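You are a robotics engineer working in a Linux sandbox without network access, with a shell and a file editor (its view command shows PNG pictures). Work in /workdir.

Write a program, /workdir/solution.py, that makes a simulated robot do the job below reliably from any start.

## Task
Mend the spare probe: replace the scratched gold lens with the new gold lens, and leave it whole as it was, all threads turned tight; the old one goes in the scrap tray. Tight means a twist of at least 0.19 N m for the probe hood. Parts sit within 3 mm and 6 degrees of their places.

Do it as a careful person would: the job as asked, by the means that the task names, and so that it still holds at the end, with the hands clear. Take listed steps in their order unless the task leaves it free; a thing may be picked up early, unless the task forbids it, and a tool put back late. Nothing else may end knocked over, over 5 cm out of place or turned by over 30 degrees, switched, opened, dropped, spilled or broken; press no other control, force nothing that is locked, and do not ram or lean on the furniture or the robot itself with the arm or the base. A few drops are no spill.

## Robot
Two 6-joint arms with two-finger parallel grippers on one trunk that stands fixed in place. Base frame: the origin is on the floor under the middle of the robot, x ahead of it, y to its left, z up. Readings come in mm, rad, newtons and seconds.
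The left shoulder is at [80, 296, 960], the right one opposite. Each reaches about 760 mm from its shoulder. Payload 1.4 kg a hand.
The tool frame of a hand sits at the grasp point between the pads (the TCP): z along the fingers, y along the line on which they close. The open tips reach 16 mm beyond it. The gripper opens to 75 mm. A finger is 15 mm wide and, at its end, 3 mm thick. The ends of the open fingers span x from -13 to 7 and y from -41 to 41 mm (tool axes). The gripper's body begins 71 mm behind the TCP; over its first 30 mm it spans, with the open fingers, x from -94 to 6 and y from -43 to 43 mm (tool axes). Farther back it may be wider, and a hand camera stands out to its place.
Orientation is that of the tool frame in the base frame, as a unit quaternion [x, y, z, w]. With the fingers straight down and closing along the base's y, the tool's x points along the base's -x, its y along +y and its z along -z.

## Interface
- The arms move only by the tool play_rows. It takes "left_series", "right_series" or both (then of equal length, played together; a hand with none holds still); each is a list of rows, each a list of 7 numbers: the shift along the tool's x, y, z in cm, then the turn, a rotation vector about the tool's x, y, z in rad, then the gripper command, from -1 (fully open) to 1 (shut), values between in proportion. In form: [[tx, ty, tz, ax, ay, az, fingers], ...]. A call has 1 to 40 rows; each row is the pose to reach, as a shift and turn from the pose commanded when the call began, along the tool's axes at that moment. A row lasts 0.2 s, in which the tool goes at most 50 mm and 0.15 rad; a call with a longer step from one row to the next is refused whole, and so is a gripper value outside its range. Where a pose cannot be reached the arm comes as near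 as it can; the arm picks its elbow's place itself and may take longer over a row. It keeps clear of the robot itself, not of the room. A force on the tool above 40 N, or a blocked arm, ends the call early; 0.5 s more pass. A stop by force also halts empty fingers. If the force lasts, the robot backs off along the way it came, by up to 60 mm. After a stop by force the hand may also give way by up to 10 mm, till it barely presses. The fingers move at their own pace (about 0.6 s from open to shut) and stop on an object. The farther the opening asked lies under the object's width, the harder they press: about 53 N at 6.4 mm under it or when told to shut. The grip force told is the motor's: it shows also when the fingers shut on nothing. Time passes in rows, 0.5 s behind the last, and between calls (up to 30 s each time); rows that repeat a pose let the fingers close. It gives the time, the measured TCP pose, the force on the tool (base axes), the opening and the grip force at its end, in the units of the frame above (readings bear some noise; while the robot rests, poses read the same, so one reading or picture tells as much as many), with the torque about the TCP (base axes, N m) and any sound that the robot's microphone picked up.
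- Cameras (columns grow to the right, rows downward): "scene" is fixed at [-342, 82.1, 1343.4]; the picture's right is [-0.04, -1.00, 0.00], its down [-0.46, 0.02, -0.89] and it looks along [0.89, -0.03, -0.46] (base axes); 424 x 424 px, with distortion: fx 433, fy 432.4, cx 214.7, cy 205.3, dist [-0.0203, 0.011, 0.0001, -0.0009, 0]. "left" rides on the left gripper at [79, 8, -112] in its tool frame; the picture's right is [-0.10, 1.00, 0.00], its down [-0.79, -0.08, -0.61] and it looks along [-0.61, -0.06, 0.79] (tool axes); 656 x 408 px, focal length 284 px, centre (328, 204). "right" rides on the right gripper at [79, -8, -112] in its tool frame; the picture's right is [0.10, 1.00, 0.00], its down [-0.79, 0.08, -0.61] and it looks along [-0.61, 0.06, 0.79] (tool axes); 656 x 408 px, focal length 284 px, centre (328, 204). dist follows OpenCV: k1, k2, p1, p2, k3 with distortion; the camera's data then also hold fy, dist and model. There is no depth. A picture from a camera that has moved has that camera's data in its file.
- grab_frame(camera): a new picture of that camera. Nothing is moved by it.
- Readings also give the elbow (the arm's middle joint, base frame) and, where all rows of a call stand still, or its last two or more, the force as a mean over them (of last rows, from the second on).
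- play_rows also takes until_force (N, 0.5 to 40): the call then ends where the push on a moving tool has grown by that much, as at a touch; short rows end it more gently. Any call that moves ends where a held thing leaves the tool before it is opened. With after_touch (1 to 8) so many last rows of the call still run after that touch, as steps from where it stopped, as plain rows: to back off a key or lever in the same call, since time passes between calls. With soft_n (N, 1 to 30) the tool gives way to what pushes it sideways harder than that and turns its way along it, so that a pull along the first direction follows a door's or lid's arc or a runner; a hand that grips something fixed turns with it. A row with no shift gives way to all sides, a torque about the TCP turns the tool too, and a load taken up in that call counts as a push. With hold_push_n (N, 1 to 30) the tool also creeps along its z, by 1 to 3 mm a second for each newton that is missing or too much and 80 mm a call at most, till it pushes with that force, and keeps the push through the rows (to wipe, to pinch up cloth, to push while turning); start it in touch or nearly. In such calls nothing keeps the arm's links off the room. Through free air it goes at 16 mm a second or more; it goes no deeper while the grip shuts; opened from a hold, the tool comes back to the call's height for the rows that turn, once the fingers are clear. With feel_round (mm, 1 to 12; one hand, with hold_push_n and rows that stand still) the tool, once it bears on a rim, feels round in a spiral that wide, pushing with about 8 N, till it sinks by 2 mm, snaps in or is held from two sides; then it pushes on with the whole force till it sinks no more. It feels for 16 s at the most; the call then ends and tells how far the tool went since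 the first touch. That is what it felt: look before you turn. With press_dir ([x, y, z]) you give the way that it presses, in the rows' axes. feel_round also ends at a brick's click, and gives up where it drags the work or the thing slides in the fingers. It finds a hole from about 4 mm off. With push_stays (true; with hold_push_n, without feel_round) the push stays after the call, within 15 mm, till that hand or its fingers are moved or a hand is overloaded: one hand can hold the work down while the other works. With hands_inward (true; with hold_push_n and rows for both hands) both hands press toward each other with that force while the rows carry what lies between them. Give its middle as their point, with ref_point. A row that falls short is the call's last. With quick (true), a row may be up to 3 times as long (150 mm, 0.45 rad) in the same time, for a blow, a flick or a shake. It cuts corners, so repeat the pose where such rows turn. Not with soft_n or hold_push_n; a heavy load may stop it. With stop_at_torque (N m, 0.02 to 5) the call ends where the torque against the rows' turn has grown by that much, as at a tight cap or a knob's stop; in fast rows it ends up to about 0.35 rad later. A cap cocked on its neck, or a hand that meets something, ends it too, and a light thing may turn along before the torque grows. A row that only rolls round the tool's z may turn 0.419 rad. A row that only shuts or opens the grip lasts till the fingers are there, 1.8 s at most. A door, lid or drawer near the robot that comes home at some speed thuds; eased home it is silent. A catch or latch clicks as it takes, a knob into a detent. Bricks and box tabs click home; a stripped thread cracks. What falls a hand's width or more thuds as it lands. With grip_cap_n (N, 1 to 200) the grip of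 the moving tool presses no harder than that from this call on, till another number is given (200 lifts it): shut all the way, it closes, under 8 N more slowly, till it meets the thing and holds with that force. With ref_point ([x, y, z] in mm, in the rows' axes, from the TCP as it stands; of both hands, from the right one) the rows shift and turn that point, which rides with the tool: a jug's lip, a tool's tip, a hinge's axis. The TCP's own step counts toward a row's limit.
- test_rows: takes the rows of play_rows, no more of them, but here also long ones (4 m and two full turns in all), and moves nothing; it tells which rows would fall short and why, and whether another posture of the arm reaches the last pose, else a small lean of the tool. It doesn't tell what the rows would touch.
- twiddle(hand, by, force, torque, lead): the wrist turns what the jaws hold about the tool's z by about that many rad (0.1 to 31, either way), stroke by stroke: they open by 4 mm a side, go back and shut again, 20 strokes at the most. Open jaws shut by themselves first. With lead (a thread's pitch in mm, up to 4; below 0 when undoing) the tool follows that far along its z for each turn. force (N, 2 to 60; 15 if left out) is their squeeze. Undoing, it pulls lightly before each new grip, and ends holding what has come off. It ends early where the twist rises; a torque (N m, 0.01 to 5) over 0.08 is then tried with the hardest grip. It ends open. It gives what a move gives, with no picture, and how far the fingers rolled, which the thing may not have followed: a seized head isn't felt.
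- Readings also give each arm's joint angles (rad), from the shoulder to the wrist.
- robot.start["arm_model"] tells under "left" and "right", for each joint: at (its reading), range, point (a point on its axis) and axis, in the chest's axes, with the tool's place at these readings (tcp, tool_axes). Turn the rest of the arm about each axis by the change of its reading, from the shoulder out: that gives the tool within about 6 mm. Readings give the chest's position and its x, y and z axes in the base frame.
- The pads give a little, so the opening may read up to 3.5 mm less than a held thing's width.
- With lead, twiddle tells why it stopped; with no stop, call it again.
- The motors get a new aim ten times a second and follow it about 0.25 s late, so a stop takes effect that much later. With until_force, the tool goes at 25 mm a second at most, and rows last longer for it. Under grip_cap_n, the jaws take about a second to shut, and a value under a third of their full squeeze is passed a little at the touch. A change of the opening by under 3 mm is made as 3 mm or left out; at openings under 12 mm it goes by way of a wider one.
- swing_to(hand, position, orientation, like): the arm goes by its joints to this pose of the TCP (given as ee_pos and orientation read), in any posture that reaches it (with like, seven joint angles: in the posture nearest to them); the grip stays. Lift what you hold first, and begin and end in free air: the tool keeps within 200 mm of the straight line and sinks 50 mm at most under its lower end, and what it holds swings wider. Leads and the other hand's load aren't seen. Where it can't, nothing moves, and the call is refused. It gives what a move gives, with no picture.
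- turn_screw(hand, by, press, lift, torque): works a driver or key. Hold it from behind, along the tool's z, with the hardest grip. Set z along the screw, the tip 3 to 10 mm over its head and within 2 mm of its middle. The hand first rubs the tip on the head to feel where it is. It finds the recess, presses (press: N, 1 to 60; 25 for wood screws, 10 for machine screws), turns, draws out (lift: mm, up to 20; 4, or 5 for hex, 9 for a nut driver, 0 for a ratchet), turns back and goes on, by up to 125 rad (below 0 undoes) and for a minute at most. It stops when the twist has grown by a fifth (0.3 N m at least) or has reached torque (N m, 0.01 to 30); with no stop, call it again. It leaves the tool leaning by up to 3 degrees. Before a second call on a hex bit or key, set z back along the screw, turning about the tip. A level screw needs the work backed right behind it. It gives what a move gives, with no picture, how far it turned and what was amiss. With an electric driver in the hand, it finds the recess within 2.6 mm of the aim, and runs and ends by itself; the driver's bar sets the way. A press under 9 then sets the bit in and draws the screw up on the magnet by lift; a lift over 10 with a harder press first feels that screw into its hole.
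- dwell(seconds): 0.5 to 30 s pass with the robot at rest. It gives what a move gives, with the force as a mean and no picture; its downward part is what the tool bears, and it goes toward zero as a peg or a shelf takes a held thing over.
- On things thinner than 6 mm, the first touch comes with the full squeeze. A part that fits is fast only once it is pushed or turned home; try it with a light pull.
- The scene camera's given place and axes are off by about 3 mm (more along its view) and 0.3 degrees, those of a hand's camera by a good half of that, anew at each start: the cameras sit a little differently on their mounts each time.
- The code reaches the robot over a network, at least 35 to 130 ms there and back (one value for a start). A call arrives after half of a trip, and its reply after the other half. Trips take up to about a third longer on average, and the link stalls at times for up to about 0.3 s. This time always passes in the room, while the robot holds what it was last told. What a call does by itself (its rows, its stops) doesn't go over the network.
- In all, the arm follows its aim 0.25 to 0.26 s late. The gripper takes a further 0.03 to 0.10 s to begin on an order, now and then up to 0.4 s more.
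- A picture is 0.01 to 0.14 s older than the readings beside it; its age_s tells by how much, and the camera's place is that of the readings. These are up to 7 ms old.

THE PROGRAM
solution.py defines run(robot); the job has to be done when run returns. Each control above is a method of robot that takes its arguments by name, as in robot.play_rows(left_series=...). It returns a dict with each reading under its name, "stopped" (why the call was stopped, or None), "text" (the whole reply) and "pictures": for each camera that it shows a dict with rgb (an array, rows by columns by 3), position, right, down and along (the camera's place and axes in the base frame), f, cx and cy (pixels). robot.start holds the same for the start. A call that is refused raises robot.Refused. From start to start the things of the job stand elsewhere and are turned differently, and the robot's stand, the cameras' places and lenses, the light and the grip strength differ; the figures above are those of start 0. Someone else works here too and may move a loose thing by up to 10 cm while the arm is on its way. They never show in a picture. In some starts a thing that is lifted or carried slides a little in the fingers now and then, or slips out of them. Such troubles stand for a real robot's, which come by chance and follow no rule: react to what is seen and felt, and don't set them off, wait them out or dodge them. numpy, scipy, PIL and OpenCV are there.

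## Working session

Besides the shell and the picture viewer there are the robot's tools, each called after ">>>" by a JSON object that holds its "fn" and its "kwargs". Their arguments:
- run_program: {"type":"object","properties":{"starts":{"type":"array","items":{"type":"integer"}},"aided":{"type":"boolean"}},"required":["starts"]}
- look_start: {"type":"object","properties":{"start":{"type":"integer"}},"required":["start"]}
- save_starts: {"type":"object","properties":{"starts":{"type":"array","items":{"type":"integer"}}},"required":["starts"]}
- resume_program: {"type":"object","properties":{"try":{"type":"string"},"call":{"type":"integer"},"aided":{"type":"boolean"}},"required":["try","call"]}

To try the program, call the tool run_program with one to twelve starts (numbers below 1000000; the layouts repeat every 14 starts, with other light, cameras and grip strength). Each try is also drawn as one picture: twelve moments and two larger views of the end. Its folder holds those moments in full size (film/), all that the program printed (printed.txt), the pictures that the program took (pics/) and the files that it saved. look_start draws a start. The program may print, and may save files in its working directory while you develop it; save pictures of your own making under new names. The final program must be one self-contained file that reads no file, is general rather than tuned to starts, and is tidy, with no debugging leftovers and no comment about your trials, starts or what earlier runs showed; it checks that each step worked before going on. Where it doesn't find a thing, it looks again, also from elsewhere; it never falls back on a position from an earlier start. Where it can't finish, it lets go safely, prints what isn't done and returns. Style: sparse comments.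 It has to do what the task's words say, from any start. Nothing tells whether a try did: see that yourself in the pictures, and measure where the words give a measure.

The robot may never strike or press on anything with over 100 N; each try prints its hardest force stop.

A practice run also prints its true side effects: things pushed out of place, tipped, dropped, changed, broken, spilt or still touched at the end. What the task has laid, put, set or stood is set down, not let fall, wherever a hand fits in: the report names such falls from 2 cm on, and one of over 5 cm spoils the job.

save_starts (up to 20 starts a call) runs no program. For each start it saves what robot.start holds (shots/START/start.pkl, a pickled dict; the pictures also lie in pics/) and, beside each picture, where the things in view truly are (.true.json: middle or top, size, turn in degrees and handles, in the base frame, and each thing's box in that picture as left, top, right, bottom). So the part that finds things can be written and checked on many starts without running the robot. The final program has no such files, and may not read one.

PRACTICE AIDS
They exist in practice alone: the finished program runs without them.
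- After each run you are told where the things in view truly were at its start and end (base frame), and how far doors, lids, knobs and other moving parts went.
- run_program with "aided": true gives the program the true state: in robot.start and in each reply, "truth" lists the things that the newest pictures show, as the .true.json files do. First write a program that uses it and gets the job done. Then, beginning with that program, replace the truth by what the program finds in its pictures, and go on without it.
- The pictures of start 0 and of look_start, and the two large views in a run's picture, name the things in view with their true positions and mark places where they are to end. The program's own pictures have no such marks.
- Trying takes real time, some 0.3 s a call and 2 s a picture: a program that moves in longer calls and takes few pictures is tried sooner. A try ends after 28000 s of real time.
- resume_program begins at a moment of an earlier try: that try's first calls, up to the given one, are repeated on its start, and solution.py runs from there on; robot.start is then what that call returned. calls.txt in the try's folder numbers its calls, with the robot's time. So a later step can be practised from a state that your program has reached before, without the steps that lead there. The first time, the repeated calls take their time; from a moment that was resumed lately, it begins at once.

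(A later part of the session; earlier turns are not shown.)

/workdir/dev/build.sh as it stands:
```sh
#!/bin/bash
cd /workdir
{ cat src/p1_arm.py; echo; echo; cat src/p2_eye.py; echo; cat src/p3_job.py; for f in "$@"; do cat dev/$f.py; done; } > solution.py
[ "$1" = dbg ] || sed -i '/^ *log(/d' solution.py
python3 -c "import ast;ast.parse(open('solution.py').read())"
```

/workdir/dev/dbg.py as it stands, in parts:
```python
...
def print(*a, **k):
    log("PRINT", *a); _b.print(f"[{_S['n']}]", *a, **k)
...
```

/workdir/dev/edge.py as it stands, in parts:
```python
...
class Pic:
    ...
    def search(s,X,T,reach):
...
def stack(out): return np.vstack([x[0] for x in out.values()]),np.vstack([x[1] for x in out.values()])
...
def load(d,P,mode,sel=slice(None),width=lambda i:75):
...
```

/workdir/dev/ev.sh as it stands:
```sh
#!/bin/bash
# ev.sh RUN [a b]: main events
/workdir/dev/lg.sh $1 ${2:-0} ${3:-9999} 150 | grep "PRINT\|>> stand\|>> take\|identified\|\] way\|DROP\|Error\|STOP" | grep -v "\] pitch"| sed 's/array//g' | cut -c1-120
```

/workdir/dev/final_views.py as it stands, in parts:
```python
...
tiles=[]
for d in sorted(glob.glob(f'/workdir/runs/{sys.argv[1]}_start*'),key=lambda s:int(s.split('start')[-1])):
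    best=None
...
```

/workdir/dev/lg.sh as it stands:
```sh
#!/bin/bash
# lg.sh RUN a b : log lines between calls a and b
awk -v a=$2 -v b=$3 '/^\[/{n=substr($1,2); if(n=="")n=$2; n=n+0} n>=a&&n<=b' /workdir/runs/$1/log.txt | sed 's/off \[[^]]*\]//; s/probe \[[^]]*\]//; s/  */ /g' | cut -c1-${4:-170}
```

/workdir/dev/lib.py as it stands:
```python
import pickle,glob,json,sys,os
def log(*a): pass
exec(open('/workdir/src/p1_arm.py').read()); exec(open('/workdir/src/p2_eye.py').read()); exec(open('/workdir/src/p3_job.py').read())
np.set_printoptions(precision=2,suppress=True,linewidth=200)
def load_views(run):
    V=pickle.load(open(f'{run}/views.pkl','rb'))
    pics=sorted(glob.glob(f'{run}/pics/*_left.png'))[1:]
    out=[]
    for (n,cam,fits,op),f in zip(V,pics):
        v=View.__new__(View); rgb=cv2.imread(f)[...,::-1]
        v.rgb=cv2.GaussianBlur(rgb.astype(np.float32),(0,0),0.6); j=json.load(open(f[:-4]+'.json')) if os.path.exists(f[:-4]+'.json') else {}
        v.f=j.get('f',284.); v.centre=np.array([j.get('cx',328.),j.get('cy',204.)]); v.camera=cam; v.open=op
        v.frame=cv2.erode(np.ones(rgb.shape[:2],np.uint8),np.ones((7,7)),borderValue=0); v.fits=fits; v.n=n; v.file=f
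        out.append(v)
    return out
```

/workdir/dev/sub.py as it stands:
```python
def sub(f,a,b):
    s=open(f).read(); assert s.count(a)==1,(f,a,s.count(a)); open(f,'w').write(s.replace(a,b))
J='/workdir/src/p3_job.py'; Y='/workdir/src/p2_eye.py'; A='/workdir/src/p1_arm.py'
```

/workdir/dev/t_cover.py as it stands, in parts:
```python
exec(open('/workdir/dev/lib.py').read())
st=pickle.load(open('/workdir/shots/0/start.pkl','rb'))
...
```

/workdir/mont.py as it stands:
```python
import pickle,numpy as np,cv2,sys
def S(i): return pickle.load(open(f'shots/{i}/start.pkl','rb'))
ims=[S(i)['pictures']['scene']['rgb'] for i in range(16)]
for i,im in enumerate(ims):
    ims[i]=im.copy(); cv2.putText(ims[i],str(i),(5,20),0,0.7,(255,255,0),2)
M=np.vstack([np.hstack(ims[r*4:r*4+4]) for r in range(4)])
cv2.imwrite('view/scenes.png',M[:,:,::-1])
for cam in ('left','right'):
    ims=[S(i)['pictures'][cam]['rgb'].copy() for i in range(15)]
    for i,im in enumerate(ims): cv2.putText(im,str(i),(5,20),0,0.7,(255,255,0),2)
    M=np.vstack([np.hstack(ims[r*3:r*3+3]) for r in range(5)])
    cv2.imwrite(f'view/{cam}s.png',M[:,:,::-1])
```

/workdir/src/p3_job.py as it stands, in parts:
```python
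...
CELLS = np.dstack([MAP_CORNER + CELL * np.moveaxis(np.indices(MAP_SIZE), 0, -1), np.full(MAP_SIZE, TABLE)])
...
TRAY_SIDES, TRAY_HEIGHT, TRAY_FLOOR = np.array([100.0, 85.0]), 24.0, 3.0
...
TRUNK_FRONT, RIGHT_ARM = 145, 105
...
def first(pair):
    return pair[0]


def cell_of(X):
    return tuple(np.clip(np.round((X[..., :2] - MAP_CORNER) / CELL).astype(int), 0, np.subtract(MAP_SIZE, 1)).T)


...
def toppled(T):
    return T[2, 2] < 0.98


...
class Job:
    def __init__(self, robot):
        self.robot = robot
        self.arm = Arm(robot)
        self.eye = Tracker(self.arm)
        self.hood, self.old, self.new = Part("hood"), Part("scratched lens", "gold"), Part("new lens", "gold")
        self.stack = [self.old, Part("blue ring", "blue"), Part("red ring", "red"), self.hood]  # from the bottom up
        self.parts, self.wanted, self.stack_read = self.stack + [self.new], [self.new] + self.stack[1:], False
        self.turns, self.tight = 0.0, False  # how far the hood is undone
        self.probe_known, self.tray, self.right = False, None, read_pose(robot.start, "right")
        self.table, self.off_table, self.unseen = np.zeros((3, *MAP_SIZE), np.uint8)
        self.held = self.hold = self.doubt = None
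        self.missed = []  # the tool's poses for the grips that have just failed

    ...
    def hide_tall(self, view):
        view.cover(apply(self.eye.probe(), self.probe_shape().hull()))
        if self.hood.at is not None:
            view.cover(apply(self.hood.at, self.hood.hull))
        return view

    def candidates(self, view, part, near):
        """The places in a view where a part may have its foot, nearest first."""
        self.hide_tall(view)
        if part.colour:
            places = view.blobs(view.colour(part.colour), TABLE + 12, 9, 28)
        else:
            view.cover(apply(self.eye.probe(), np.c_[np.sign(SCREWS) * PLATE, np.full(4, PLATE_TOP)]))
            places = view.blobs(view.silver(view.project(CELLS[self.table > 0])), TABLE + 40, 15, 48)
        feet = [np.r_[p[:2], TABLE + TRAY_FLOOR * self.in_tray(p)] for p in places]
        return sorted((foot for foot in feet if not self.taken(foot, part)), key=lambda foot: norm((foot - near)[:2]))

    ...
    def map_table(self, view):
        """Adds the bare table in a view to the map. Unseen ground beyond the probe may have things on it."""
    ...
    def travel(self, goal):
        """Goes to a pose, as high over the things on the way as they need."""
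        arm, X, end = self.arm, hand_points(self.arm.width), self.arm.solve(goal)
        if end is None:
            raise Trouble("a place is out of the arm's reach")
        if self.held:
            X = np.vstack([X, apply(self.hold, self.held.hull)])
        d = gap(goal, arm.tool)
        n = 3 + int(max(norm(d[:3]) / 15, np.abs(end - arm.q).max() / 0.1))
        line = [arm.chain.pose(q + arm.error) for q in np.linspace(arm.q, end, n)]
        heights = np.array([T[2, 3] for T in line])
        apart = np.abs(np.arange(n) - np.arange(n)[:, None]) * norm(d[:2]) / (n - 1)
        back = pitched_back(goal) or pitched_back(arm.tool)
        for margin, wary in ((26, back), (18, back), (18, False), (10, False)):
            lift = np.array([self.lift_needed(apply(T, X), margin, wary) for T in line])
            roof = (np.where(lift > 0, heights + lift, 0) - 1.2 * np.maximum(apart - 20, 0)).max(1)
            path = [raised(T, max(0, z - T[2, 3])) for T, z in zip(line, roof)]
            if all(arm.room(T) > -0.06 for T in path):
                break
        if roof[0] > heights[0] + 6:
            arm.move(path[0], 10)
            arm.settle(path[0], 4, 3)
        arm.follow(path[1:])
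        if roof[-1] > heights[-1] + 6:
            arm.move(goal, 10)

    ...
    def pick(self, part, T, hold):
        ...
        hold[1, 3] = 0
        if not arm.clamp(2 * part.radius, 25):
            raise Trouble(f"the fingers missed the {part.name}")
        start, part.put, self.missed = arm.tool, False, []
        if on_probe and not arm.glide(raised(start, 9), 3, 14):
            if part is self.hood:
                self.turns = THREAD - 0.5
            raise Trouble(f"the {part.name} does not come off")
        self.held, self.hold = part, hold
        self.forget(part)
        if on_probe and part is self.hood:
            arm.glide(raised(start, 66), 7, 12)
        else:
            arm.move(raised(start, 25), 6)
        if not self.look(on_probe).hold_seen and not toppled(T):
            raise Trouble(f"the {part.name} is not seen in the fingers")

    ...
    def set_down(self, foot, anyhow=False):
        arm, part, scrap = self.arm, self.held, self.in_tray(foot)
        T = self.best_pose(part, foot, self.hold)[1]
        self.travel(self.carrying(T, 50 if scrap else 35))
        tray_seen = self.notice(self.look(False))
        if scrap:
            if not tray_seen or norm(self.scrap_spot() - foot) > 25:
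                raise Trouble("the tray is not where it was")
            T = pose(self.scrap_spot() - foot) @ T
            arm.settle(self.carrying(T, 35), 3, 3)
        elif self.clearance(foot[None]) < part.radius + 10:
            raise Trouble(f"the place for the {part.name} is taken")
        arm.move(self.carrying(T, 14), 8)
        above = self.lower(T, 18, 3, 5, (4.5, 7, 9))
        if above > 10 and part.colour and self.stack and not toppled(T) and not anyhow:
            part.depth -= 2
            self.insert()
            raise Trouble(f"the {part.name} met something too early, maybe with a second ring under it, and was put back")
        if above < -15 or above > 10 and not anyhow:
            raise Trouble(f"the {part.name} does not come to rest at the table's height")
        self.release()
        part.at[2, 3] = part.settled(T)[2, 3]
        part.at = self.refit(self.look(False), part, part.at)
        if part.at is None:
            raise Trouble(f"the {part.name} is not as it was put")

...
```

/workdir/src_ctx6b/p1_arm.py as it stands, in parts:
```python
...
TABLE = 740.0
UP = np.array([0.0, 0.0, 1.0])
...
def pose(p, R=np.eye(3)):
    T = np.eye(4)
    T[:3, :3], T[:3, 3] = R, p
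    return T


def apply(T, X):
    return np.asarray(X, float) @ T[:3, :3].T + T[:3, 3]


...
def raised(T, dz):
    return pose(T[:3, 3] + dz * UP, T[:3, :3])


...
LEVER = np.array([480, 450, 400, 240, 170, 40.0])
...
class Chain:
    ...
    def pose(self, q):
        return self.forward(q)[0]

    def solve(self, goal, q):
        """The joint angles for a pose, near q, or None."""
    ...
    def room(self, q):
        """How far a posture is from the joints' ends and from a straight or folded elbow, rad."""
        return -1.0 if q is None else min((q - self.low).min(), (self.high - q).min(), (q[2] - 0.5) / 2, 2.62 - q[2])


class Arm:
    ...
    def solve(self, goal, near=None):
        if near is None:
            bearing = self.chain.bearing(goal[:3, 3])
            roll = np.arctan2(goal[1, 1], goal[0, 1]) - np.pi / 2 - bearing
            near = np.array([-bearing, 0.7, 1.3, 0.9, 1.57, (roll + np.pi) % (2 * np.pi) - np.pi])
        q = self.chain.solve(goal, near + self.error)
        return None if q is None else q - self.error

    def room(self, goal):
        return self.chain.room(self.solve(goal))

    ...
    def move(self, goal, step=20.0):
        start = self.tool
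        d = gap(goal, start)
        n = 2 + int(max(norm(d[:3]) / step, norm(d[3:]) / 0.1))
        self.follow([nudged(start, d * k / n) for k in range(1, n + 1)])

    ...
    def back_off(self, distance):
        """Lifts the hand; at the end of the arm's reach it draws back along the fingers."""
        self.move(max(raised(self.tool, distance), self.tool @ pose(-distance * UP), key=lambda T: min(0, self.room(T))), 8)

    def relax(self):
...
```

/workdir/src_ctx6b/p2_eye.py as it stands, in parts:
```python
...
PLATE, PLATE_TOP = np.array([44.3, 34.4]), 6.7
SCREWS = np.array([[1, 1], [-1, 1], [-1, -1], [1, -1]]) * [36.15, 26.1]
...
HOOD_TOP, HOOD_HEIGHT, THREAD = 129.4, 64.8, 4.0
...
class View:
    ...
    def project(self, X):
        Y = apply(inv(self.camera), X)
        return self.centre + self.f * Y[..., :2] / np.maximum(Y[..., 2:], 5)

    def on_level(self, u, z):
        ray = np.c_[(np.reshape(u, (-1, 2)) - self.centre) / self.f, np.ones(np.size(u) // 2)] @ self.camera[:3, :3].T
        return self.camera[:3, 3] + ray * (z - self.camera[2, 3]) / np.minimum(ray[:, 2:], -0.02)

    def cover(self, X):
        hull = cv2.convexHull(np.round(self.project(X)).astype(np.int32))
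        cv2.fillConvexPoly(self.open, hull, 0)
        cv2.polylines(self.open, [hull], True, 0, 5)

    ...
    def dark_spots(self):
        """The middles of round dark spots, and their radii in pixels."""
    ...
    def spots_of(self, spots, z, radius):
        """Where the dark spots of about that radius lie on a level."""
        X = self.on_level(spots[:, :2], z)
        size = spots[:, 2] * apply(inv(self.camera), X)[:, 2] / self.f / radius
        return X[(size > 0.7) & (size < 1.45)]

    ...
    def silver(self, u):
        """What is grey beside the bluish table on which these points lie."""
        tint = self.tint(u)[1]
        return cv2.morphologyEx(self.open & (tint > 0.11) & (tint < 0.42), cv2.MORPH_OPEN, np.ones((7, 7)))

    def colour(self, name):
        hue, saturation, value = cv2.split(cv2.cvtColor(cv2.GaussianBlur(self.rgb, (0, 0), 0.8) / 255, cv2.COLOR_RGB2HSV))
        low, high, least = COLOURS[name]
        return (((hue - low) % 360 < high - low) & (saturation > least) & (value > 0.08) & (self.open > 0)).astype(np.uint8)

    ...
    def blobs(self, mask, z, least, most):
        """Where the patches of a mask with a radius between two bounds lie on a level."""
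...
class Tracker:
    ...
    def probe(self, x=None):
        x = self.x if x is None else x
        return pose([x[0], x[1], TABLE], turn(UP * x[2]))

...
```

View /workdir/view/m.png

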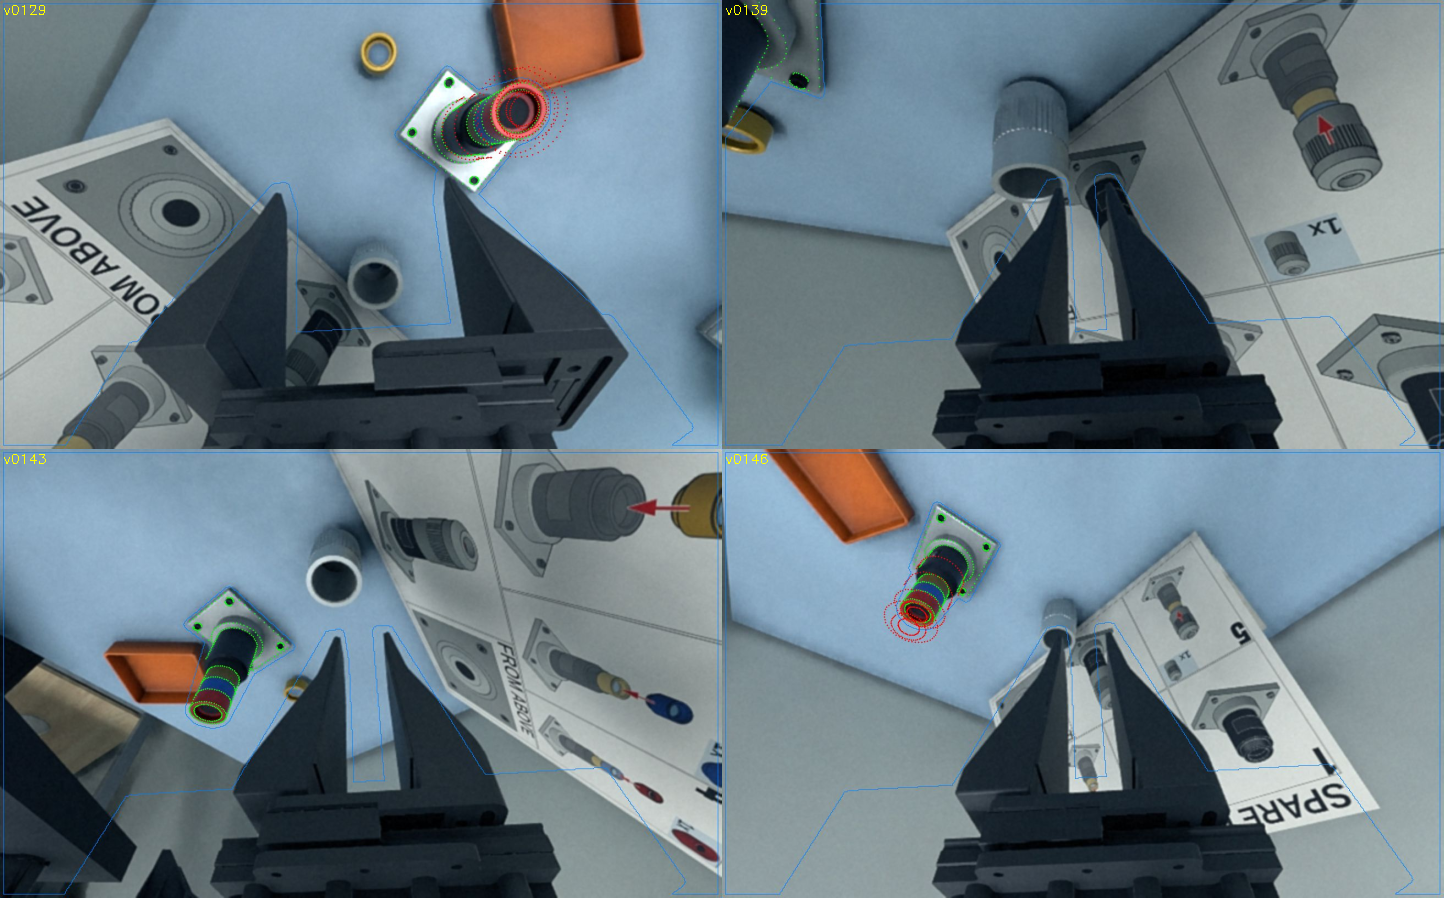

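```bash
cd /workdir; python3 - <<'E'
exec(open('dev/sub.py').read())
sub(A,'''        """Lifts the hand; at the end of the arm's reach it draws back along the fingers."""
        self.move(max(raised(self.tool, distance), self.tool @ pose(-distance * UP), key=lambda T: min(0, self.room(T))), 8)
''','''        """Lifts the hand; at the end of the arm's reach it draws back along the fingers, or swings up from the shoulder."""
        swung = self.chain.pose(self.q + self.error - np.eye(6)[1] * distance / LEVER[1])
        goal = max(raised(self.tool, distance), self.tool @ pose(-distance * UP), key=lambda T: min(0, self.room(T)))
        self.move(swung if self.solve(goal, self.q) is None else goal, 8)
''')
sub(J,'''        heights = np.array([T[2, 3] for T in line])
''','''        ahead = np.array([max(0, TRUNK_FRONT + 25 - apply(T, X)[:, 0].min()) for T in line])
        ahead = np.maximum(0, ahead - np.linspace(ahead[0], ahead[-1], n))
        line = [pose([x, 0, 0]) @ T for x, T in zip(ahead, line)]
        heights = np.array([T[2, 3] for T in line])
''')
sub(J,'''        """Goes to a pose, as high over the things on the way as they need."""''','''        """Goes to a pose, round the trunk and as high over the things on the way as they need."""''')
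sub(J,'''        self.held, self.hold = part, hold
''','''        self.held, self.hold, self.from_probe = part, hold, on_probe
''')
sub(J,'''        self.held = self.hold = self.doubt = None
''','''        self.held = self.hold = self.from_probe = self.doubt = None
''')
sub(J,'''if above > 10 and part.colour and self.stack and not toppled(T) and not anyhow:''','''if above > 10 and part.colour and self.stack and self.from_probe and not anyhow:''')
sub(J,'''            places = view.blobs(view.silver(view.project(CELLS[self.table > 0])), TABLE + 40, 15, 48)
''','''            silver = view.silver(view.project(CELLS[self.table > 0]))
            places = view.blobs(silver, TABLE + 40, 15, 48)
            pixels = np.argwhere(silver)  # what is grey beyond the bare table may merge with the hood
            silver[tuple(pixels.T)] = self.off_table[cell_of(view.on_level(pixels[:, ::-1], TABLE))] == 0
            places += [p for p in view.blobs(silver, TABLE + 40, 15, 48) if all(norm(p - other) > 30 for other in places)]
''')
E
cat > /tmp/t.py <<'E'
exec(open('/workdir/dev/lib.py').read())
s=pickle.load(open('/workdir/shots/4/start.pkl','rb'))
class R: start=s
import re
for run,pr in (('040_start250',None),):
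    V=load_views('/workdir/runs/'+run)
    L=[l for l in open(f'/workdir/runs/{run}/log.txt') if '] look' in l]
    pr=eval(re.search(r'probe (\[.*?\])',L[12]).group(1).replace('[ ','[').replace('  ',' ').replace(' ]',']').replace(' ',','))
    j=Job(R()); j.eye.x=j.eye.x.copy(); j.eye.x[:3]=[*pr,-0.785]; j.probe_known=True; j.stack=j.stack[:3]
    for v in V[:4]: j.map_table(v)
    for v in V[13:26]:
        op=v.open.copy(); print(v.n,[f[:2].round() for f in j.candidates(v,j.hood,np.array([499,155,740.]))])
E
python3 /tmp/t.py
```

```text
129 [array([556., 214.]), array([518., 258.])]
134 [array([640., 104.])]
136 []
139 []
141 [array([514., 232.]), array([650.,  90.])]
143 [array([593., -82.])]
146 [array([640., 101.]), array([437., 383.])]
149 []
151 [array([429., 361.])]
153 []
155 []
157 []
160 []
```

```bash
cd /workdir; cat >> /tmp/t.py <<'E'
    ims=[]
    for v in V[13:26]:
        if v.n in (129,139,141,143):
            sil=v.silver(v.project(CELLS[j.table>0])); px=np.argwhere(np.ones_like(sil)); on=(j.off_table[cell_of(v.on_level(px[:,::-1],TABLE))]==0).reshape(sil.shape)
            im=v.rgb[...,::-1].copy()*1.2; im[sil>0]=im[sil>0]*0.5+[0,0,120]; im[~on]=im[~on]*0.7+[0,40,0]; ims.append(im.clip(0,255).astype(np.uint8))
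    cv2.imwrite('/workdir/view/m.png',np.vstack([np.hstack(ims[:2]),np.hstack(ims[2:])]))
E
python3 /tmp/t.py >/dev/null
```

```text
(no output)
```

View /workdir/view/m.png

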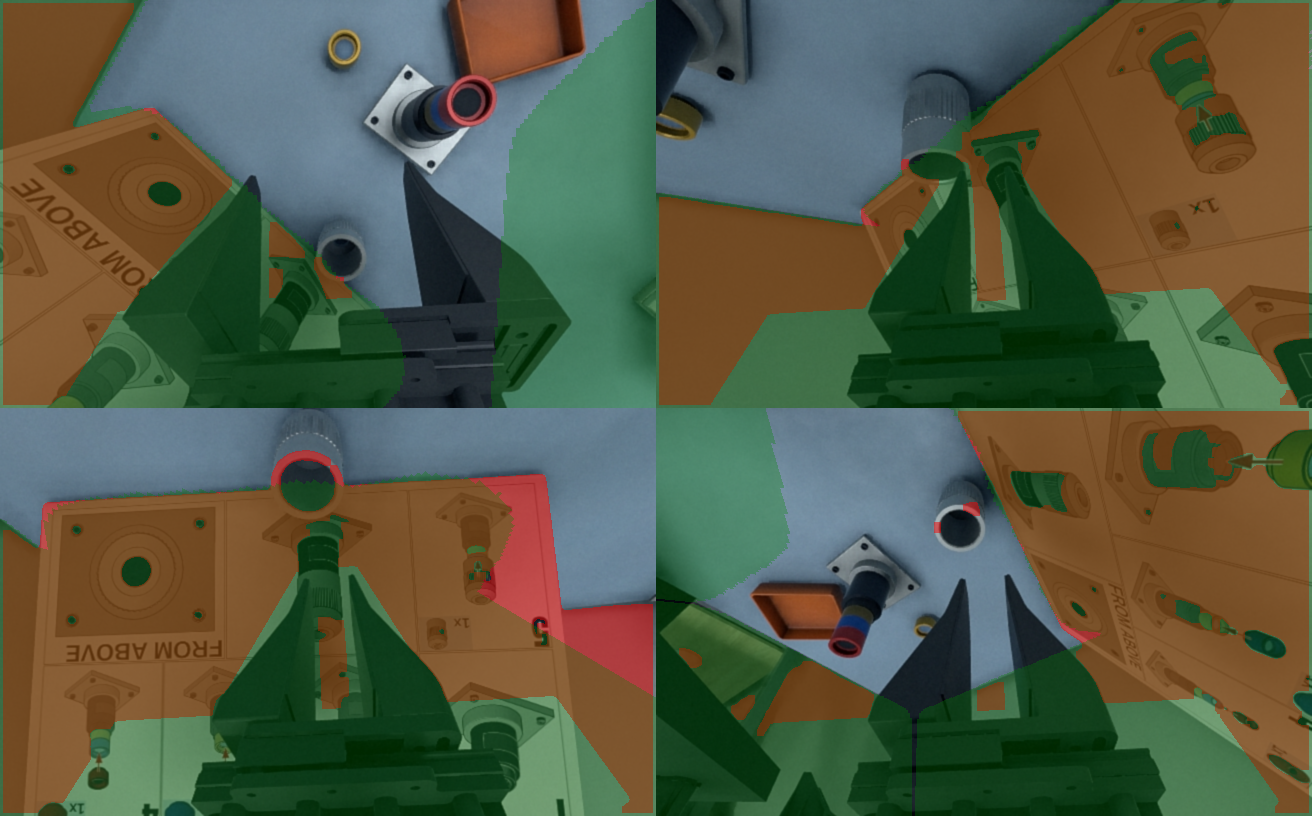

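```bash
cd /workdir; python3 - <<'E'
exec(open('dev/sub.py').read())
s=open(J).read()
a=s.index('    def candidates(self, view, part, near):'); b=s.index('        feet = [np.r_[p[:2], TABLE + TRAY_FLOOR')
s=s[:a]+'''    def hood_places(self, view):
        """Where a view shows the hood's open end, or a grey patch of its size: whole, or as far as the table is behind it."""
        view.cover(apply(self.eye.probe(), np.c_[np.sign(SCREWS) * PLATE, np.full(4, PLATE_TOP)]))
        silver = view.silver(view.project(CELLS[self.table > 0]))
        pixels, cut = np.argwhere(silver), silver.copy()
        cut[tuple(pixels.T)] = self.off_table[cell_of(view.on_level(pixels[:, ::-1], TABLE))] == 0
        places = list(view.spots_of(view.dark_spots(), TABLE + HOOD_HEIGHT, 18))
        for mask in (silver, cut):
            places += [p for p in view.blobs(mask, TABLE + 40, 15, 48) if all(norm((p - q)[:2]) > 30 for q in places)]
        return places

    def candidates(self, view, part, near):
        """The places in a view where a part may have its foot, nearest first."""
        self.hide_tall(view)
        places = view.blobs(view.colour(part.colour), TABLE + 12, 9, 28) if part.colour else self.hood_places(view)
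'''+s[b:]
open(J,'w').write(s)
E
python3 /tmp/t.py
```

```text
129 [array([506., 229.]), array([556., 214.]), array([518., 258.]), array([312.,  75.])]
134 [array([503., 230.]), array([640., 104.])]
136 [array([505., 225.]), array([473., 325.])]
139 [array([500., 229.])]
141 [array([503., 226.]), array([650.,  90.]), array([468., 344.])]
143 [array([506., 231.]), array([519., 268.]), array([593., -82.])]
146 [array([640., 101.]), array([461., 363.]), array([437., 383.])]
149 []
151 [array([504., 230.]), array([429., 361.])]
153 [array([505., 230.]), array([539., 256.])]
155 []
157 []
160 []
```

```bash
cd /workdir; dev/build.sh dbg drop
```

```text
(no output)
```

>>> {"fn": "run_program", "kwargs": {"starts": [250,251,253,254,255,256], "aided": true}}

```text
start 250: the program ran to its end; ended at 645 s after 331 calls; force stops 0; side effects: none; picture: runs/041_start250/film.png
truly, at the start (base frame, mm): gold lens middle [471.0, 49.0, 750.0], turned -157.0 degrees; red stop ring middle [407.0, 124.0, 849.0], turned -45.0 degrees; probe hood middle [407.0, 124.0, 837.0], turned -45.0 degrees; scrap tray top [316.0, 54.0, 743.0], turned 8.0 degrees; optical flat case middle [166.0, 350.0, 749.0], turned -47.0 degrees; scrap tray middle [316.0, 54.0, 752.0], turned 8.0 degrees; leaflet middle [620.0, 294.0, 873.0], turned -52.0 degrees
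truly, at the end (base frame, mm): gold lens middle [471.0, 49.0, 750.0], turned -157.0 degrees; blue lens middle [378.0, -81.0, 750.0], turned 36.0 degrees; red stop ring middle [372.0, 248.0, 750.0], turned -132.0 degrees; probe hood middle [474.0, 213.0, 772.0], turned 138.0 degrees; scratched gold lens middle [317.0, 51.0, 754.0], turned -106.0 degrees; scrap tray top [316.0, 54.0, 743.0], turned 8.0 degrees; leaflet middle [620.0, 294.0, 873.0], turned -52.0 degrees; optical flat case middle [166.0, 350.0, 749.0], turned -47.0 degrees; scrap tray middle [316.0, 54.0, 752.0], turned 8.0 degrees
truly, parts that move: brown mailer right back ear turns from 90 (shut) to 0 (open) degrees: 0 at the start, 0 to 0 on the way, 0 at the end; brown mailer right lid wing turns from 90 (shut) to 0 (open) degrees: 0 at the start, 0 to 0 on the way, 0 at the end
[126] Mishap: DEV drop.
[234] Mishap: DEV drop.
[272] Mishap: DEV drop.

start 251: the program ran to its end; ended at 635 s after 312 calls; force stops 0; side effects: none; picture: runs/041_start251/film.png
truly, at the start (base frame, mm): gold lens middle [468.0, 166.0, 750.0], turned -168.0 degrees; probe hood middle [513.0, 88.0, 837.0], turned -45.0 degrees; scrap tray top [634.0, -21.0, 743.0], turned -91.0 degrees; sphere case middle [202.0, 244.0, 752.0], turned -47.0 degrees; optical flat case middle [272.0, 315.0, 749.0], turned -47.0 degrees; leaflet middle [612.0, 332.0, 873.0], turned -57.0 degrees; brown mailer right lid wing middle [221.0, 521.0, 741.0], turned to 0.0 degrees (shut 90.0, open 0.0)
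truly, at the end (base frame, mm): gold lens middle [468.0, 166.0, 750.0], turned -168.0 degrees; blue lens middle [297.0, 199.0, 750.0], turned 26.0 degrees; red stop ring middle [443.0, 29.0, 750.0], turned -163.0 degrees; probe hood middle [362.0, 83.0, 772.0], turned 15.0 degrees; scratched gold lens middle [631.0, -18.0, 754.0], turned -19.0 degrees; scrap tray top [634.0, -21.0, 743.0], turned -91.0 degrees; leaflet middle [612.0, 332.0, 873.0], turned -57.0 degrees
truly, parts that move: brown mailer right lid wing turns from 90 (shut) to 0 (open) degrees: 0 at the start, 0 to 0 on the way, 0 at the end; brown mailer right inner wall turns from 90 (shut) to 0 (open) degrees: 0 at the start, 0 to 0 on the way, 0 at the end; brown mailer right wall top turns from 90 (shut) to 0 (open) degrees: 0 at the start, 0 to 0 on the way, 0 at the end; brown mailer right outer wall turns from 90 (shut) to 0 (open) degrees: -0 at the start, -0 to -0 on the way, -0 at the end; brown mailer right back ear turns from 90 (shut) to 0 (open) degrees: 0 at the start, 0 to 0 on the way, 0 at the end; brown mailer lid turns from 90 (shut) to 0 (open) degrees: -0 at the start, -0 to -0 on the way, -0 at the end; brown mailer back wall turns from 90 (shut) to 0 (open) degrees: -0 at the start, -0 to -0 on the way, -0 at the end
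[133] Mishap: DEV drop.
[221] Mishap: DEV drop.
[260] Mishap: DEV drop.

start 253: the program ran to its end; ended at 753 s after 398 calls; force stops 0; side effects: none; picture: runs/041_start253/film.png
truly, at the start (base frame, mm): gold lens middle [518.0, -39.0, 750.0], turned 105.0 degrees; red stop ring middle [513.0, 159.0, 849.0], turned -45.0 degrees; probe hood middle [513.0, 159.0, 837.0], turned -45.0 degrees; scrap tray top [654.0, 88.0, 743.0], turned -45.0 degrees; sphere case middle [202.0, 315.0, 752.0], turned -47.0 degrees; optical flat case middle [272.0, 385.0, 749.0], turned -47.0 degrees; scrap tray middle [654.0, 88.0, 752.0], turned -45.0 degrees
truly, at the end (base frame, mm): gold lens middle [518.0, -39.0, 750.0], turned 105.0 degrees; blue lens middle [448.0, 235.0, 750.0], turned 60.0 degrees; red stop ring middle [389.0, 228.0, 750.0], turned -107.0 degrees; probe hood middle [412.0, 103.0, 772.0], turned -144.0 degrees; scratched gold lens middle [646.0, 89.0, 754.0], turned -78.0 degrees; scrap tray top [654.0, 88.0, 743.0], turned -45.0 degrees; optical flat case middle [272.0, 385.0, 749.0], turned -47.0 degrees; sphere case middle [202.0, 315.0, 752.0], turned -47.0 degrees; leaflet middle [716.0, 319.0, 873.0], turned -36.0 degrees; scrap tray middle [654.0, 88.0, 752.0], turned -45.0 degrees
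truly, parts that move: brown mailer right inner wall turns from 90 (shut) to 0 (open) degrees: 0 at the start, 0 to 0 on the way, 0 at the end; brown mailer right wall top turns from 90 (shut) to 0 (open) degrees: 0 at the start, 0 to 0 on the way, 0 at the end; brown mailer right outer wall turns from 90 (shut) to 0 (open) degrees: -0 at the start, -0 to -0 on the way, -0 at the end; brown mailer right back ear turns from 90 (shut) to 0 (open) degrees: 0 at the start, 0 to 0 on the way, 0 at the end; brown mailer right lid wing turns from 90 (shut) to 0 (open) degrees: 0 at the start, 0 to 0 on the way, 0 at the end
[136] Mishap: DEV drop.
[222] Mishap: DEV drop.
[337] Mishap: DEV drop.

start 254: the program ran to its end; ended at 773 s after 408 calls; force stops 0; side effects: none; picture: runs/041_start254/film.png
truly, at the start (base frame, mm): gold lens middle [598.0, 104.0, 750.0], turned -25.0 degrees; red stop ring middle [513.0, 230.0, 849.0], turned -45.0 degrees; probe hood middle [513.0, 230.0, 837.0], turned -45.0 degrees; scrap tray top [458.0, 127.0, 743.0], turned 12.0 degrees; sphere case middle [202.0, 385.0, 752.0], turned -47.0 degrees; optical flat case middle [272.0, 456.0, 749.0], turned -47.0 degrees; brown mailer right inner wall middle [164.0, 487.0, 741.0], turned to 0.0 degrees (shut 90.0, open 0.0); scrap tray middle [458.0, 127.0, 752.0], turned 12.0 degrees; leaflet middle [629.0, 441.0, 873.0], turned -45.0 degrees
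truly, at the end (base frame, mm): gold lens middle [598.0, 104.0, 750.0], turned -25.0 degrees; blue lens middle [324.0, 203.0, 750.0], turned 18.0 degrees; red stop ring middle [425.0, 347.0, 750.0], turned 44.0 degrees; probe hood middle [392.0, 282.0, 772.0], turned 11.0 degrees; scratched gold lens middle [462.0, 126.0, 754.0], turned -31.0 degrees; scrap tray top [458.0, 127.0, 743.0], turned 12.0 degrees; scrap tray middle [458.0, 127.0, 752.0], turned 12.0 degrees; sphere case middle [202.0, 385.0, 752.0], turned -47.0 degrees; optical flat case middle [272.0, 456.0, 749.0], turned -47.0 degrees; leaflet middle [629.0, 441.0, 873.0], turned -45.0 degrees; brown mailer right inner wall middle [164.0, 487.0, 741.0], turned to 0.0 degrees (shut 90.0, open 0.0)
truly, parts that move: brown mailer right inner wall turns from 90 (shut) to 0 (open) degrees: 0 at the start, 0 to 0 on the way, 0 at the end; brown mailer right wall top turns from 90 (shut) to 0 (open) degrees: 0 at the start, 0 to 0 on the way, 0 at the end; brown mailer right outer wall turns from 90 (shut) to 0 (open) degrees: -0 at the start, -0 to -0 on the way, -0 at the end; brown mailer right back ear turns from 90 (shut) to 0 (open) degrees: 0 at the start, 0 to 0 on the way, 0 at the end; brown mailer right lid wing turns from 90 (shut) to 0 (open) degrees: 0 at the start, 0 to 0 on the way, 0 at the end; brown mailer lid turns from 90 (shut) to 0 (open) degrees: -0 at the start, -0 to -0 on the way, -0 at the end; brown mailer back wall turns from 90 (shut) to 0 (open) degrees: -0 at the start, -0 to -0 on the way, -0 at the end; brown mailer tuck flap turns from 90 (shut) to 0 (open) degrees: -0 at the start, -0 to -0 on the way, -0 at the end
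[122] Mishap: DEV drop.
[235] Mishap: DEV drop.
[278] Mishap: DEV drop.

start 255: the program ran to its end; ended at 802 s after 411 calls; force stops 0; side effects: none; picture: runs/041_start255/film.png
truly, at the start (base frame, mm): gold lens middle [543.0, -96.0, 750.0], turned 157.0 degrees; red stop ring middle [442.0, 159.0, 849.0], turned -45.0 degrees; probe hood middle [442.0, 159.0, 837.0], turned -45.0 degrees; scrap tray top [482.0, 16.0, 743.0], turned 92.0 degrees; leaflet middle [528.0, 306.0, 873.0], turned -47.0 degrees; scrap tray middle [482.0, 16.0, 752.0], turned 92.0 degrees; optical flat case middle [202.0, 385.0, 749.0], turned -47.0 degrees
truly, at the end (base frame, mm): gold lens middle [543.0, -96.0, 750.0], turned 157.0 degrees; blue lens middle [350.0, 206.0, 750.0], turned -160.0 degrees; red stop ring middle [270.0, 217.0, 750.0], turned 45.0 degrees; probe hood middle [350.0, 82.0, 772.0], turned -160.0 degrees; scratched gold lens middle [486.0, 13.0, 754.0], turned -25.0 degrees; scrap tray top [482.0, 16.0, 743.0], turned 92.0 degrees; leaflet middle [528.0, 306.0, 873.0], turned -47.0 degrees; optical flat case middle [202.0, 385.0, 749.0], turned -47.0 degrees; scrap tray middle [482.0, 16.0, 752.0], turned 92.0 degrees
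truly, parts that move: brown mailer right inner wall turns from 90 (shut) to 0 (open) degrees: 0 at the start, 0 to 0 on the way, 0 at the end; brown mailer right lid wing turns from 90 (shut) to 0 (open) degrees: 0 at the start, 0 to 0 on the way, 0 at the end; brown mailer right wall top turns from 90 (shut) to 0 (open) degrees: 0 at the start, 0 to 0 on the way, 0 at the end; brown mailer right outer wall turns from 90 (shut) to 0 (open) degrees: -0 at the start, -0 to -0 on the way, -0 at the end; brown mailer right back ear turns from 90 (shut) to 0 (open) degrees: 0 at the start, 0 to 0 on the way, 0 at the end
[125] Mishap: DEV drop.
[238] Mishap: DEV drop.
[358] Mishap: DEV drop.

start 256: the program ran to its end; ended at 1159 s after 596 calls; force stops 0; side effects: none; picture: runs/041_start256/film.png
truly, at the start (base frame, mm): gold lens middle [531.0, 37.0, 750.0], turned 145.0 degrees; red stop ring middle [477.0, 194.0, 849.0], turned -45.0 degrees; probe hood middle [477.0, 194.0, 837.0], turned -45.0 degrees; scrap tray top [619.0, 124.0, 743.0], turned -45.0 degrees; optical flat case middle [237.0, 421.0, 749.0], turned -47.0 degrees; leaflet middle [631.0, 454.0, 873.0], turned -45.0 degrees; brown mailer right front ear middle [19.0, 445.0, 741.0], turned to -0.0 degrees (shut 90.0, open 0.0); scrap tray middle [619.0, 124.0, 752.0], turned -45.0 degrees
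truly, at the end (base frame, mm): gold lens middle [531.0, 37.0, 750.0], turned 145.0 degrees; blue lens middle [477.0, 195.0, 834.0], turned -44.0 degrees; red stop ring middle [547.0, 147.0, 755.0], turned -95.0 degrees; probe hood middle [387.0, 139.0, 772.0], turned 64.0 degrees; scratched gold lens middle [477.0, 194.0, 819.0], turned -44.0 degrees; scrap tray top [619.0, 124.0, 743.0], turned -45.0 degrees; leaflet middle [631.0, 454.0, 873.0], turned -45.0 degrees; scrap tray middle [619.0, 124.0, 752.0], turned -45.0 degrees; brown mailer right front ear middle [19.0, 445.0, 741.0], turned to -0.0 degrees (shut 90.0, open 0.0)
truly, parts that move: brown mailer right front ear turns from 90 (shut) to 0 (open) degrees: -0 at the start, -0 to -0 on the way, -0 at the end; brown mailer right inner wall turns from 90 (shut) to 0 (open) degrees: 0 at the start, 0 to 0 on the way, 0 at the end; brown mailer front wall turns from 90 (shut) to 0 (open) degrees: 0 at the start, 0 to 0 on the way, 0 at the end
[125] Mishap: DEV drop.
[158] Mishap: it slipped out of the fingers.
[246] Mishap: it slipped out of the fingers.
[386] Mishap: DEV drop.
[436] Mishap: the fingers missed the red ring.
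[455] Mishap: the hand cannot get at the toppled red ring.
[472] Mishap: the hand cannot get at the toppled red ring.
[497] Mishap: the hand cannot get at the toppled red ring.
[517] Mishap: the hand cannot get at the toppled red ring.
[542] Mishap: the hand cannot get at the toppled red ring.
[563] Mishap: the hand cannot get at the toppled red ring.
[588] Mishap: the hand cannot get at the toppled red ring.
[588] Stopped: the same step keeps failing. Not done: the scratched lens is not in the tray; the red ring is not on the probe; the hood is not on the probe; the new lens is not on the probe; the hood is not checked as tight.
```

```bash
cd /workdir; dev/ev.sh 041_start256 120 500; dev/lg.sh 041_start256 400 456 200 | grep -v "check_probe\|cands\|evidence"; python3 dev/mont.py $(ls runs/041_start256/v04[0-4]*.jpg | tail -8 | head -6) -c 3 -s 0.42 -g 1
```

```text
[ 123 285.1] DROP hood [537. 271.6 740. ]
[ 125 288.1] PRINT Mishap: DEV drop.
[ 138 313.0] identified hood [536.4 279.6 740. ] (([530.5, 314. , 761.6]), ([-0.2, 1. , 0. ]))
[ 138 313.0] >> stand_up hood
[ 138 313.0] way True 5.6 6.69 [384. 124. 740.] -48.0
[ 157 353.4] STOP play_rows stopped in row 19 (left hand): the held thing left the tool; the commanded pose is now the m
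[ 158 355.4] PRINT Mishap: it slipped out of the fingers.
[ 163 364.0] STOP play_rows None | t: 364.0 left_ee_pos: [194.4, 184.3, 850.8] left_orientation: [0.405, 0.913, 0.013, 0
[ 167 369.0] STOP play_rows None | t: 369.0 left_ee_pos: [190.3, 183.6, 842.8] left_orientation: [0.195, 0.98, -0.023, 0
[ 168 369.0] identified hood [184.7 179.9 740. ] None
[ 178 390.8] identified hood [369.2 49.8 740. ] (([364.3, 5.6, 762. ]), ([-0.3, -0.9, 0. ]))
[ 178 390.8] >> stand_up hood
[ 178 390.8] way relay 12.0 9.02 [384. 124. 740.] -102.0
[ 215 461.4] >> stand_up hood
[ 215 461.4] way True 12.0 6.69 [384. 124. 740.] -48.0
[ 245 510.5] STOP play_rows stopped in row 6 (left hand): the held thing left the tool; the commanded pose is now the me
[ 246 512.5] PRINT Mishap: it slipped out of the fingers.
[ 251 521.4] STOP play_rows None | t: 521.4 left_ee_pos: [202.6, 188.9, 849.7] left_orientation: [0.382, 0.923, 0.016, 0
[ 253 523.2] STOP play_rows None | t: 523.2 left_ee_pos: [208.3, 195.9, 843.9] left_orientation: [0.184, 0.981, 0.013, 0
[ 255 524.2] STOP play_rows None | t: 524.2 left_ee_pos: [208.0, 195.7, 843.8] left_orientation: [0.179, 0.982, 0.013, 0
[ 256 524.2] identified hood [188.7 178.4 740. ] None
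[ 266 545.2] identified hood [379.2 110.3 740. ] None
[ 273 559.6] identified hood [394.9 51.6 740. ] (([402.5, 15.6, 762.1]), ([ 0.1, -1. , 0. ]))
[ 273 559.6] >> stand_up hood
[ 273 559.6] way relay 12.0 6.69 [384. 124. 740.] 104.0
[ 307 616.6] >> stand_up hood
[ 307 616.6] way True 12.0 9.02 [384. 124. 740.] 52.0
[ 347 679.0] >> take red ring [540. 292. 740.]
[ 384 737.8] DROP red ring [570.8 230. 740. ]
[ 386 740.8] PRINT Mishap: DEV drop.
[ 407 778.9] identified red ring [564.3 192.6 740. ] (([567. , 186.2, 751.7]), ([ 0.2, -1. , 0. ]))
[ 407 778.9] >> stand_up red ring
[ 407 778.9] way relay -0.87 7.34 [360. 244. 740.] 132.0
[ 436 831.9] PRINT Mishap: the fingers missed the red ring.
[ 455 866.4] identified red ring [554.8 132.4 740. ] (([562.1, 138.9, 754.4]), ([ 1. , -0.1, 0. ]))
[ 455 866.4] >> stand_up red ring
[ 455 866.4] PRINT Mishap: the hand cannot get at the toppled red ring.
[ 472 902.5] identified red ring [556.1 137.3 740. ] (([562.4, 139.4, 755. ]), ([ 1. , -0.1, 0. ]))
[ 472 902.5] >> stand_up red ring
[ 472 902.5] PRINT Mishap: the hand cannot get at the toppled red ring.
[ 497 951.6] identified red ring [556. 137.1 740. ] (([562.6, 139.5, 755.2]), ([ 1. , -0.1, 0. ]))
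[ 497 951.6] >> stand_up red ring
[ 497 951.6] PRINT Mishap: the hand cannot get at the toppled red ring.
[ 400 764.7] look 70 ['0.88'] 
[ 407 778.9] look 71 ['0.78'] 
[ 407 778.9] identified red ring [564.3 192.6 740. ] (array([567. , 186.2, 751.7]), array([ 0.2, -1. , 0. ]))
[ 407 778.9] >> stand_up red ring
[ 407 778.9] spot red ring (np.float64(7.339527265898134), array([360., 244., 740.]))
[ 407 778.9] way relay -0.87 7.34 [360. 244. 740.] 132.0
[ 413 797.0] look 72 [] 
[ 413 797.0] refit red ring 0.73 col 0.32 [567. 186.2 751.7] (array([565.1, 184.1, 753.8]), array([ 0.2, -1. , 0. ]))
[ 423 811.6] look 73 [] 
[ 423 811.6] refit red ring 0.62 col 0.1 [565.1 184.1 753.8] (array([565. , 184.5, 754.4]), array([ 0.2, -1. , 0. ]))
[ 426 814.9] look 74 [] 
[ 426 814.9] refit red ring 0.59 col 0.08 [565. 184.5 754.4] (array([564.7, 184.2, 754. ]), array([ 0.2, -1. , 0. ]))
[ 436 831.9] PRINT Mishap: the fingers missed the red ring.
[ 436 831.9] >> let_go
[ 438 835.4] >> locate red ring [567. 186.2 751.7]
[ 439 835.4] look 75 ['0.80'] 
 T red stop ring: [547.0, 147.0, 755.0] z[734.0, 776.0] tilt 88 yaw -95.0
[ 447 850.6] look 76 ['0.80'] 
[ 453 860.0] look 77 ['0.84'] 
[ 455 866.4] look 78 ['0.67'] 
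[ 455 866.4] identified red ring [554.8 132.4 740. ] (array([562.1, 138.9, 754.4]), array([ 1. , -0.1, 0. ]))
[ 455 866.4] >> stand_up red ring
[ 455 866.4] PRINT Mishap: the hand cannot get at the toppled red ring.
[ 455 866.4] >> let_go
```

View /workdir/view/m.png

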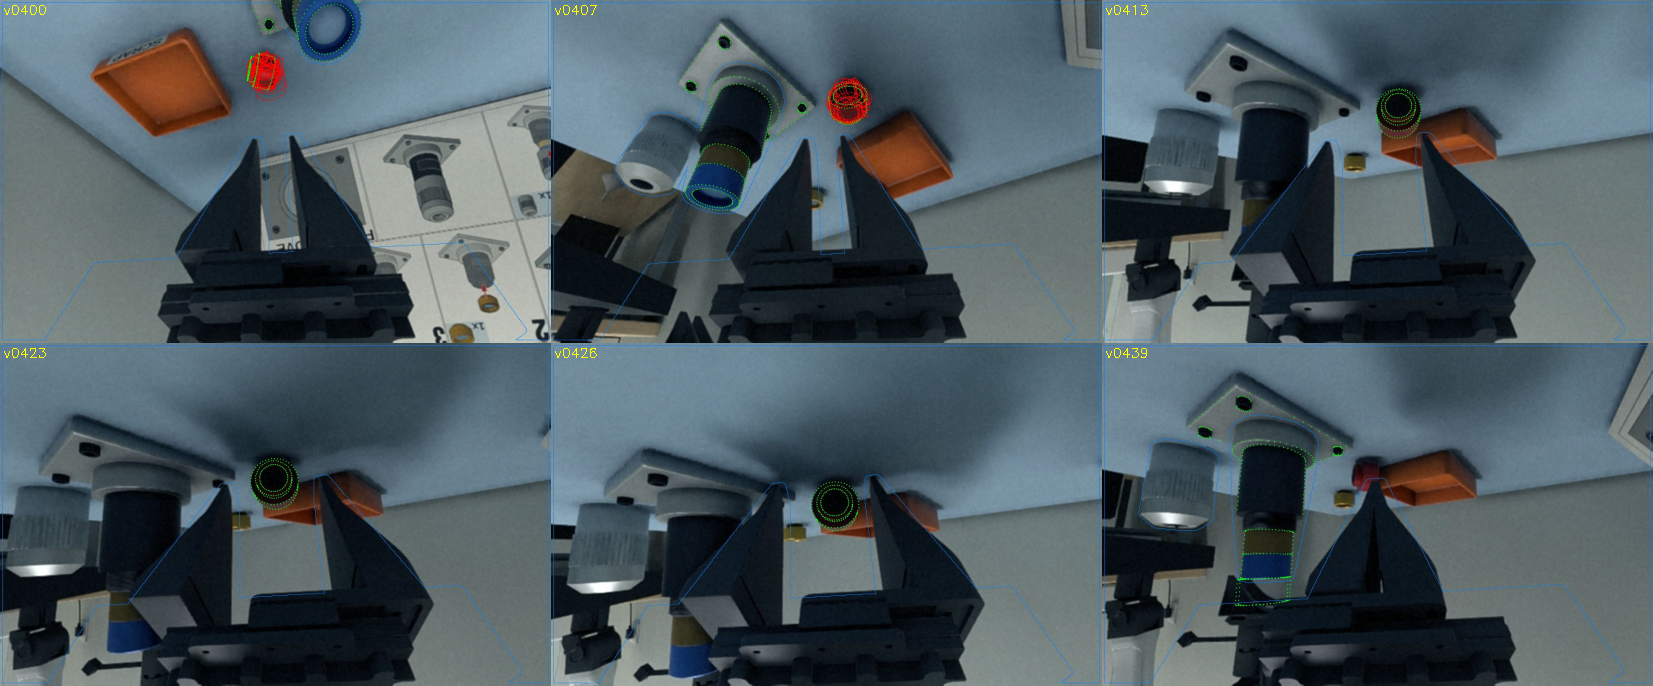

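```bash
cd /workdir; dev/build.sh dbg; cp -r src src_ctx7a
```

```text
(no output)
```

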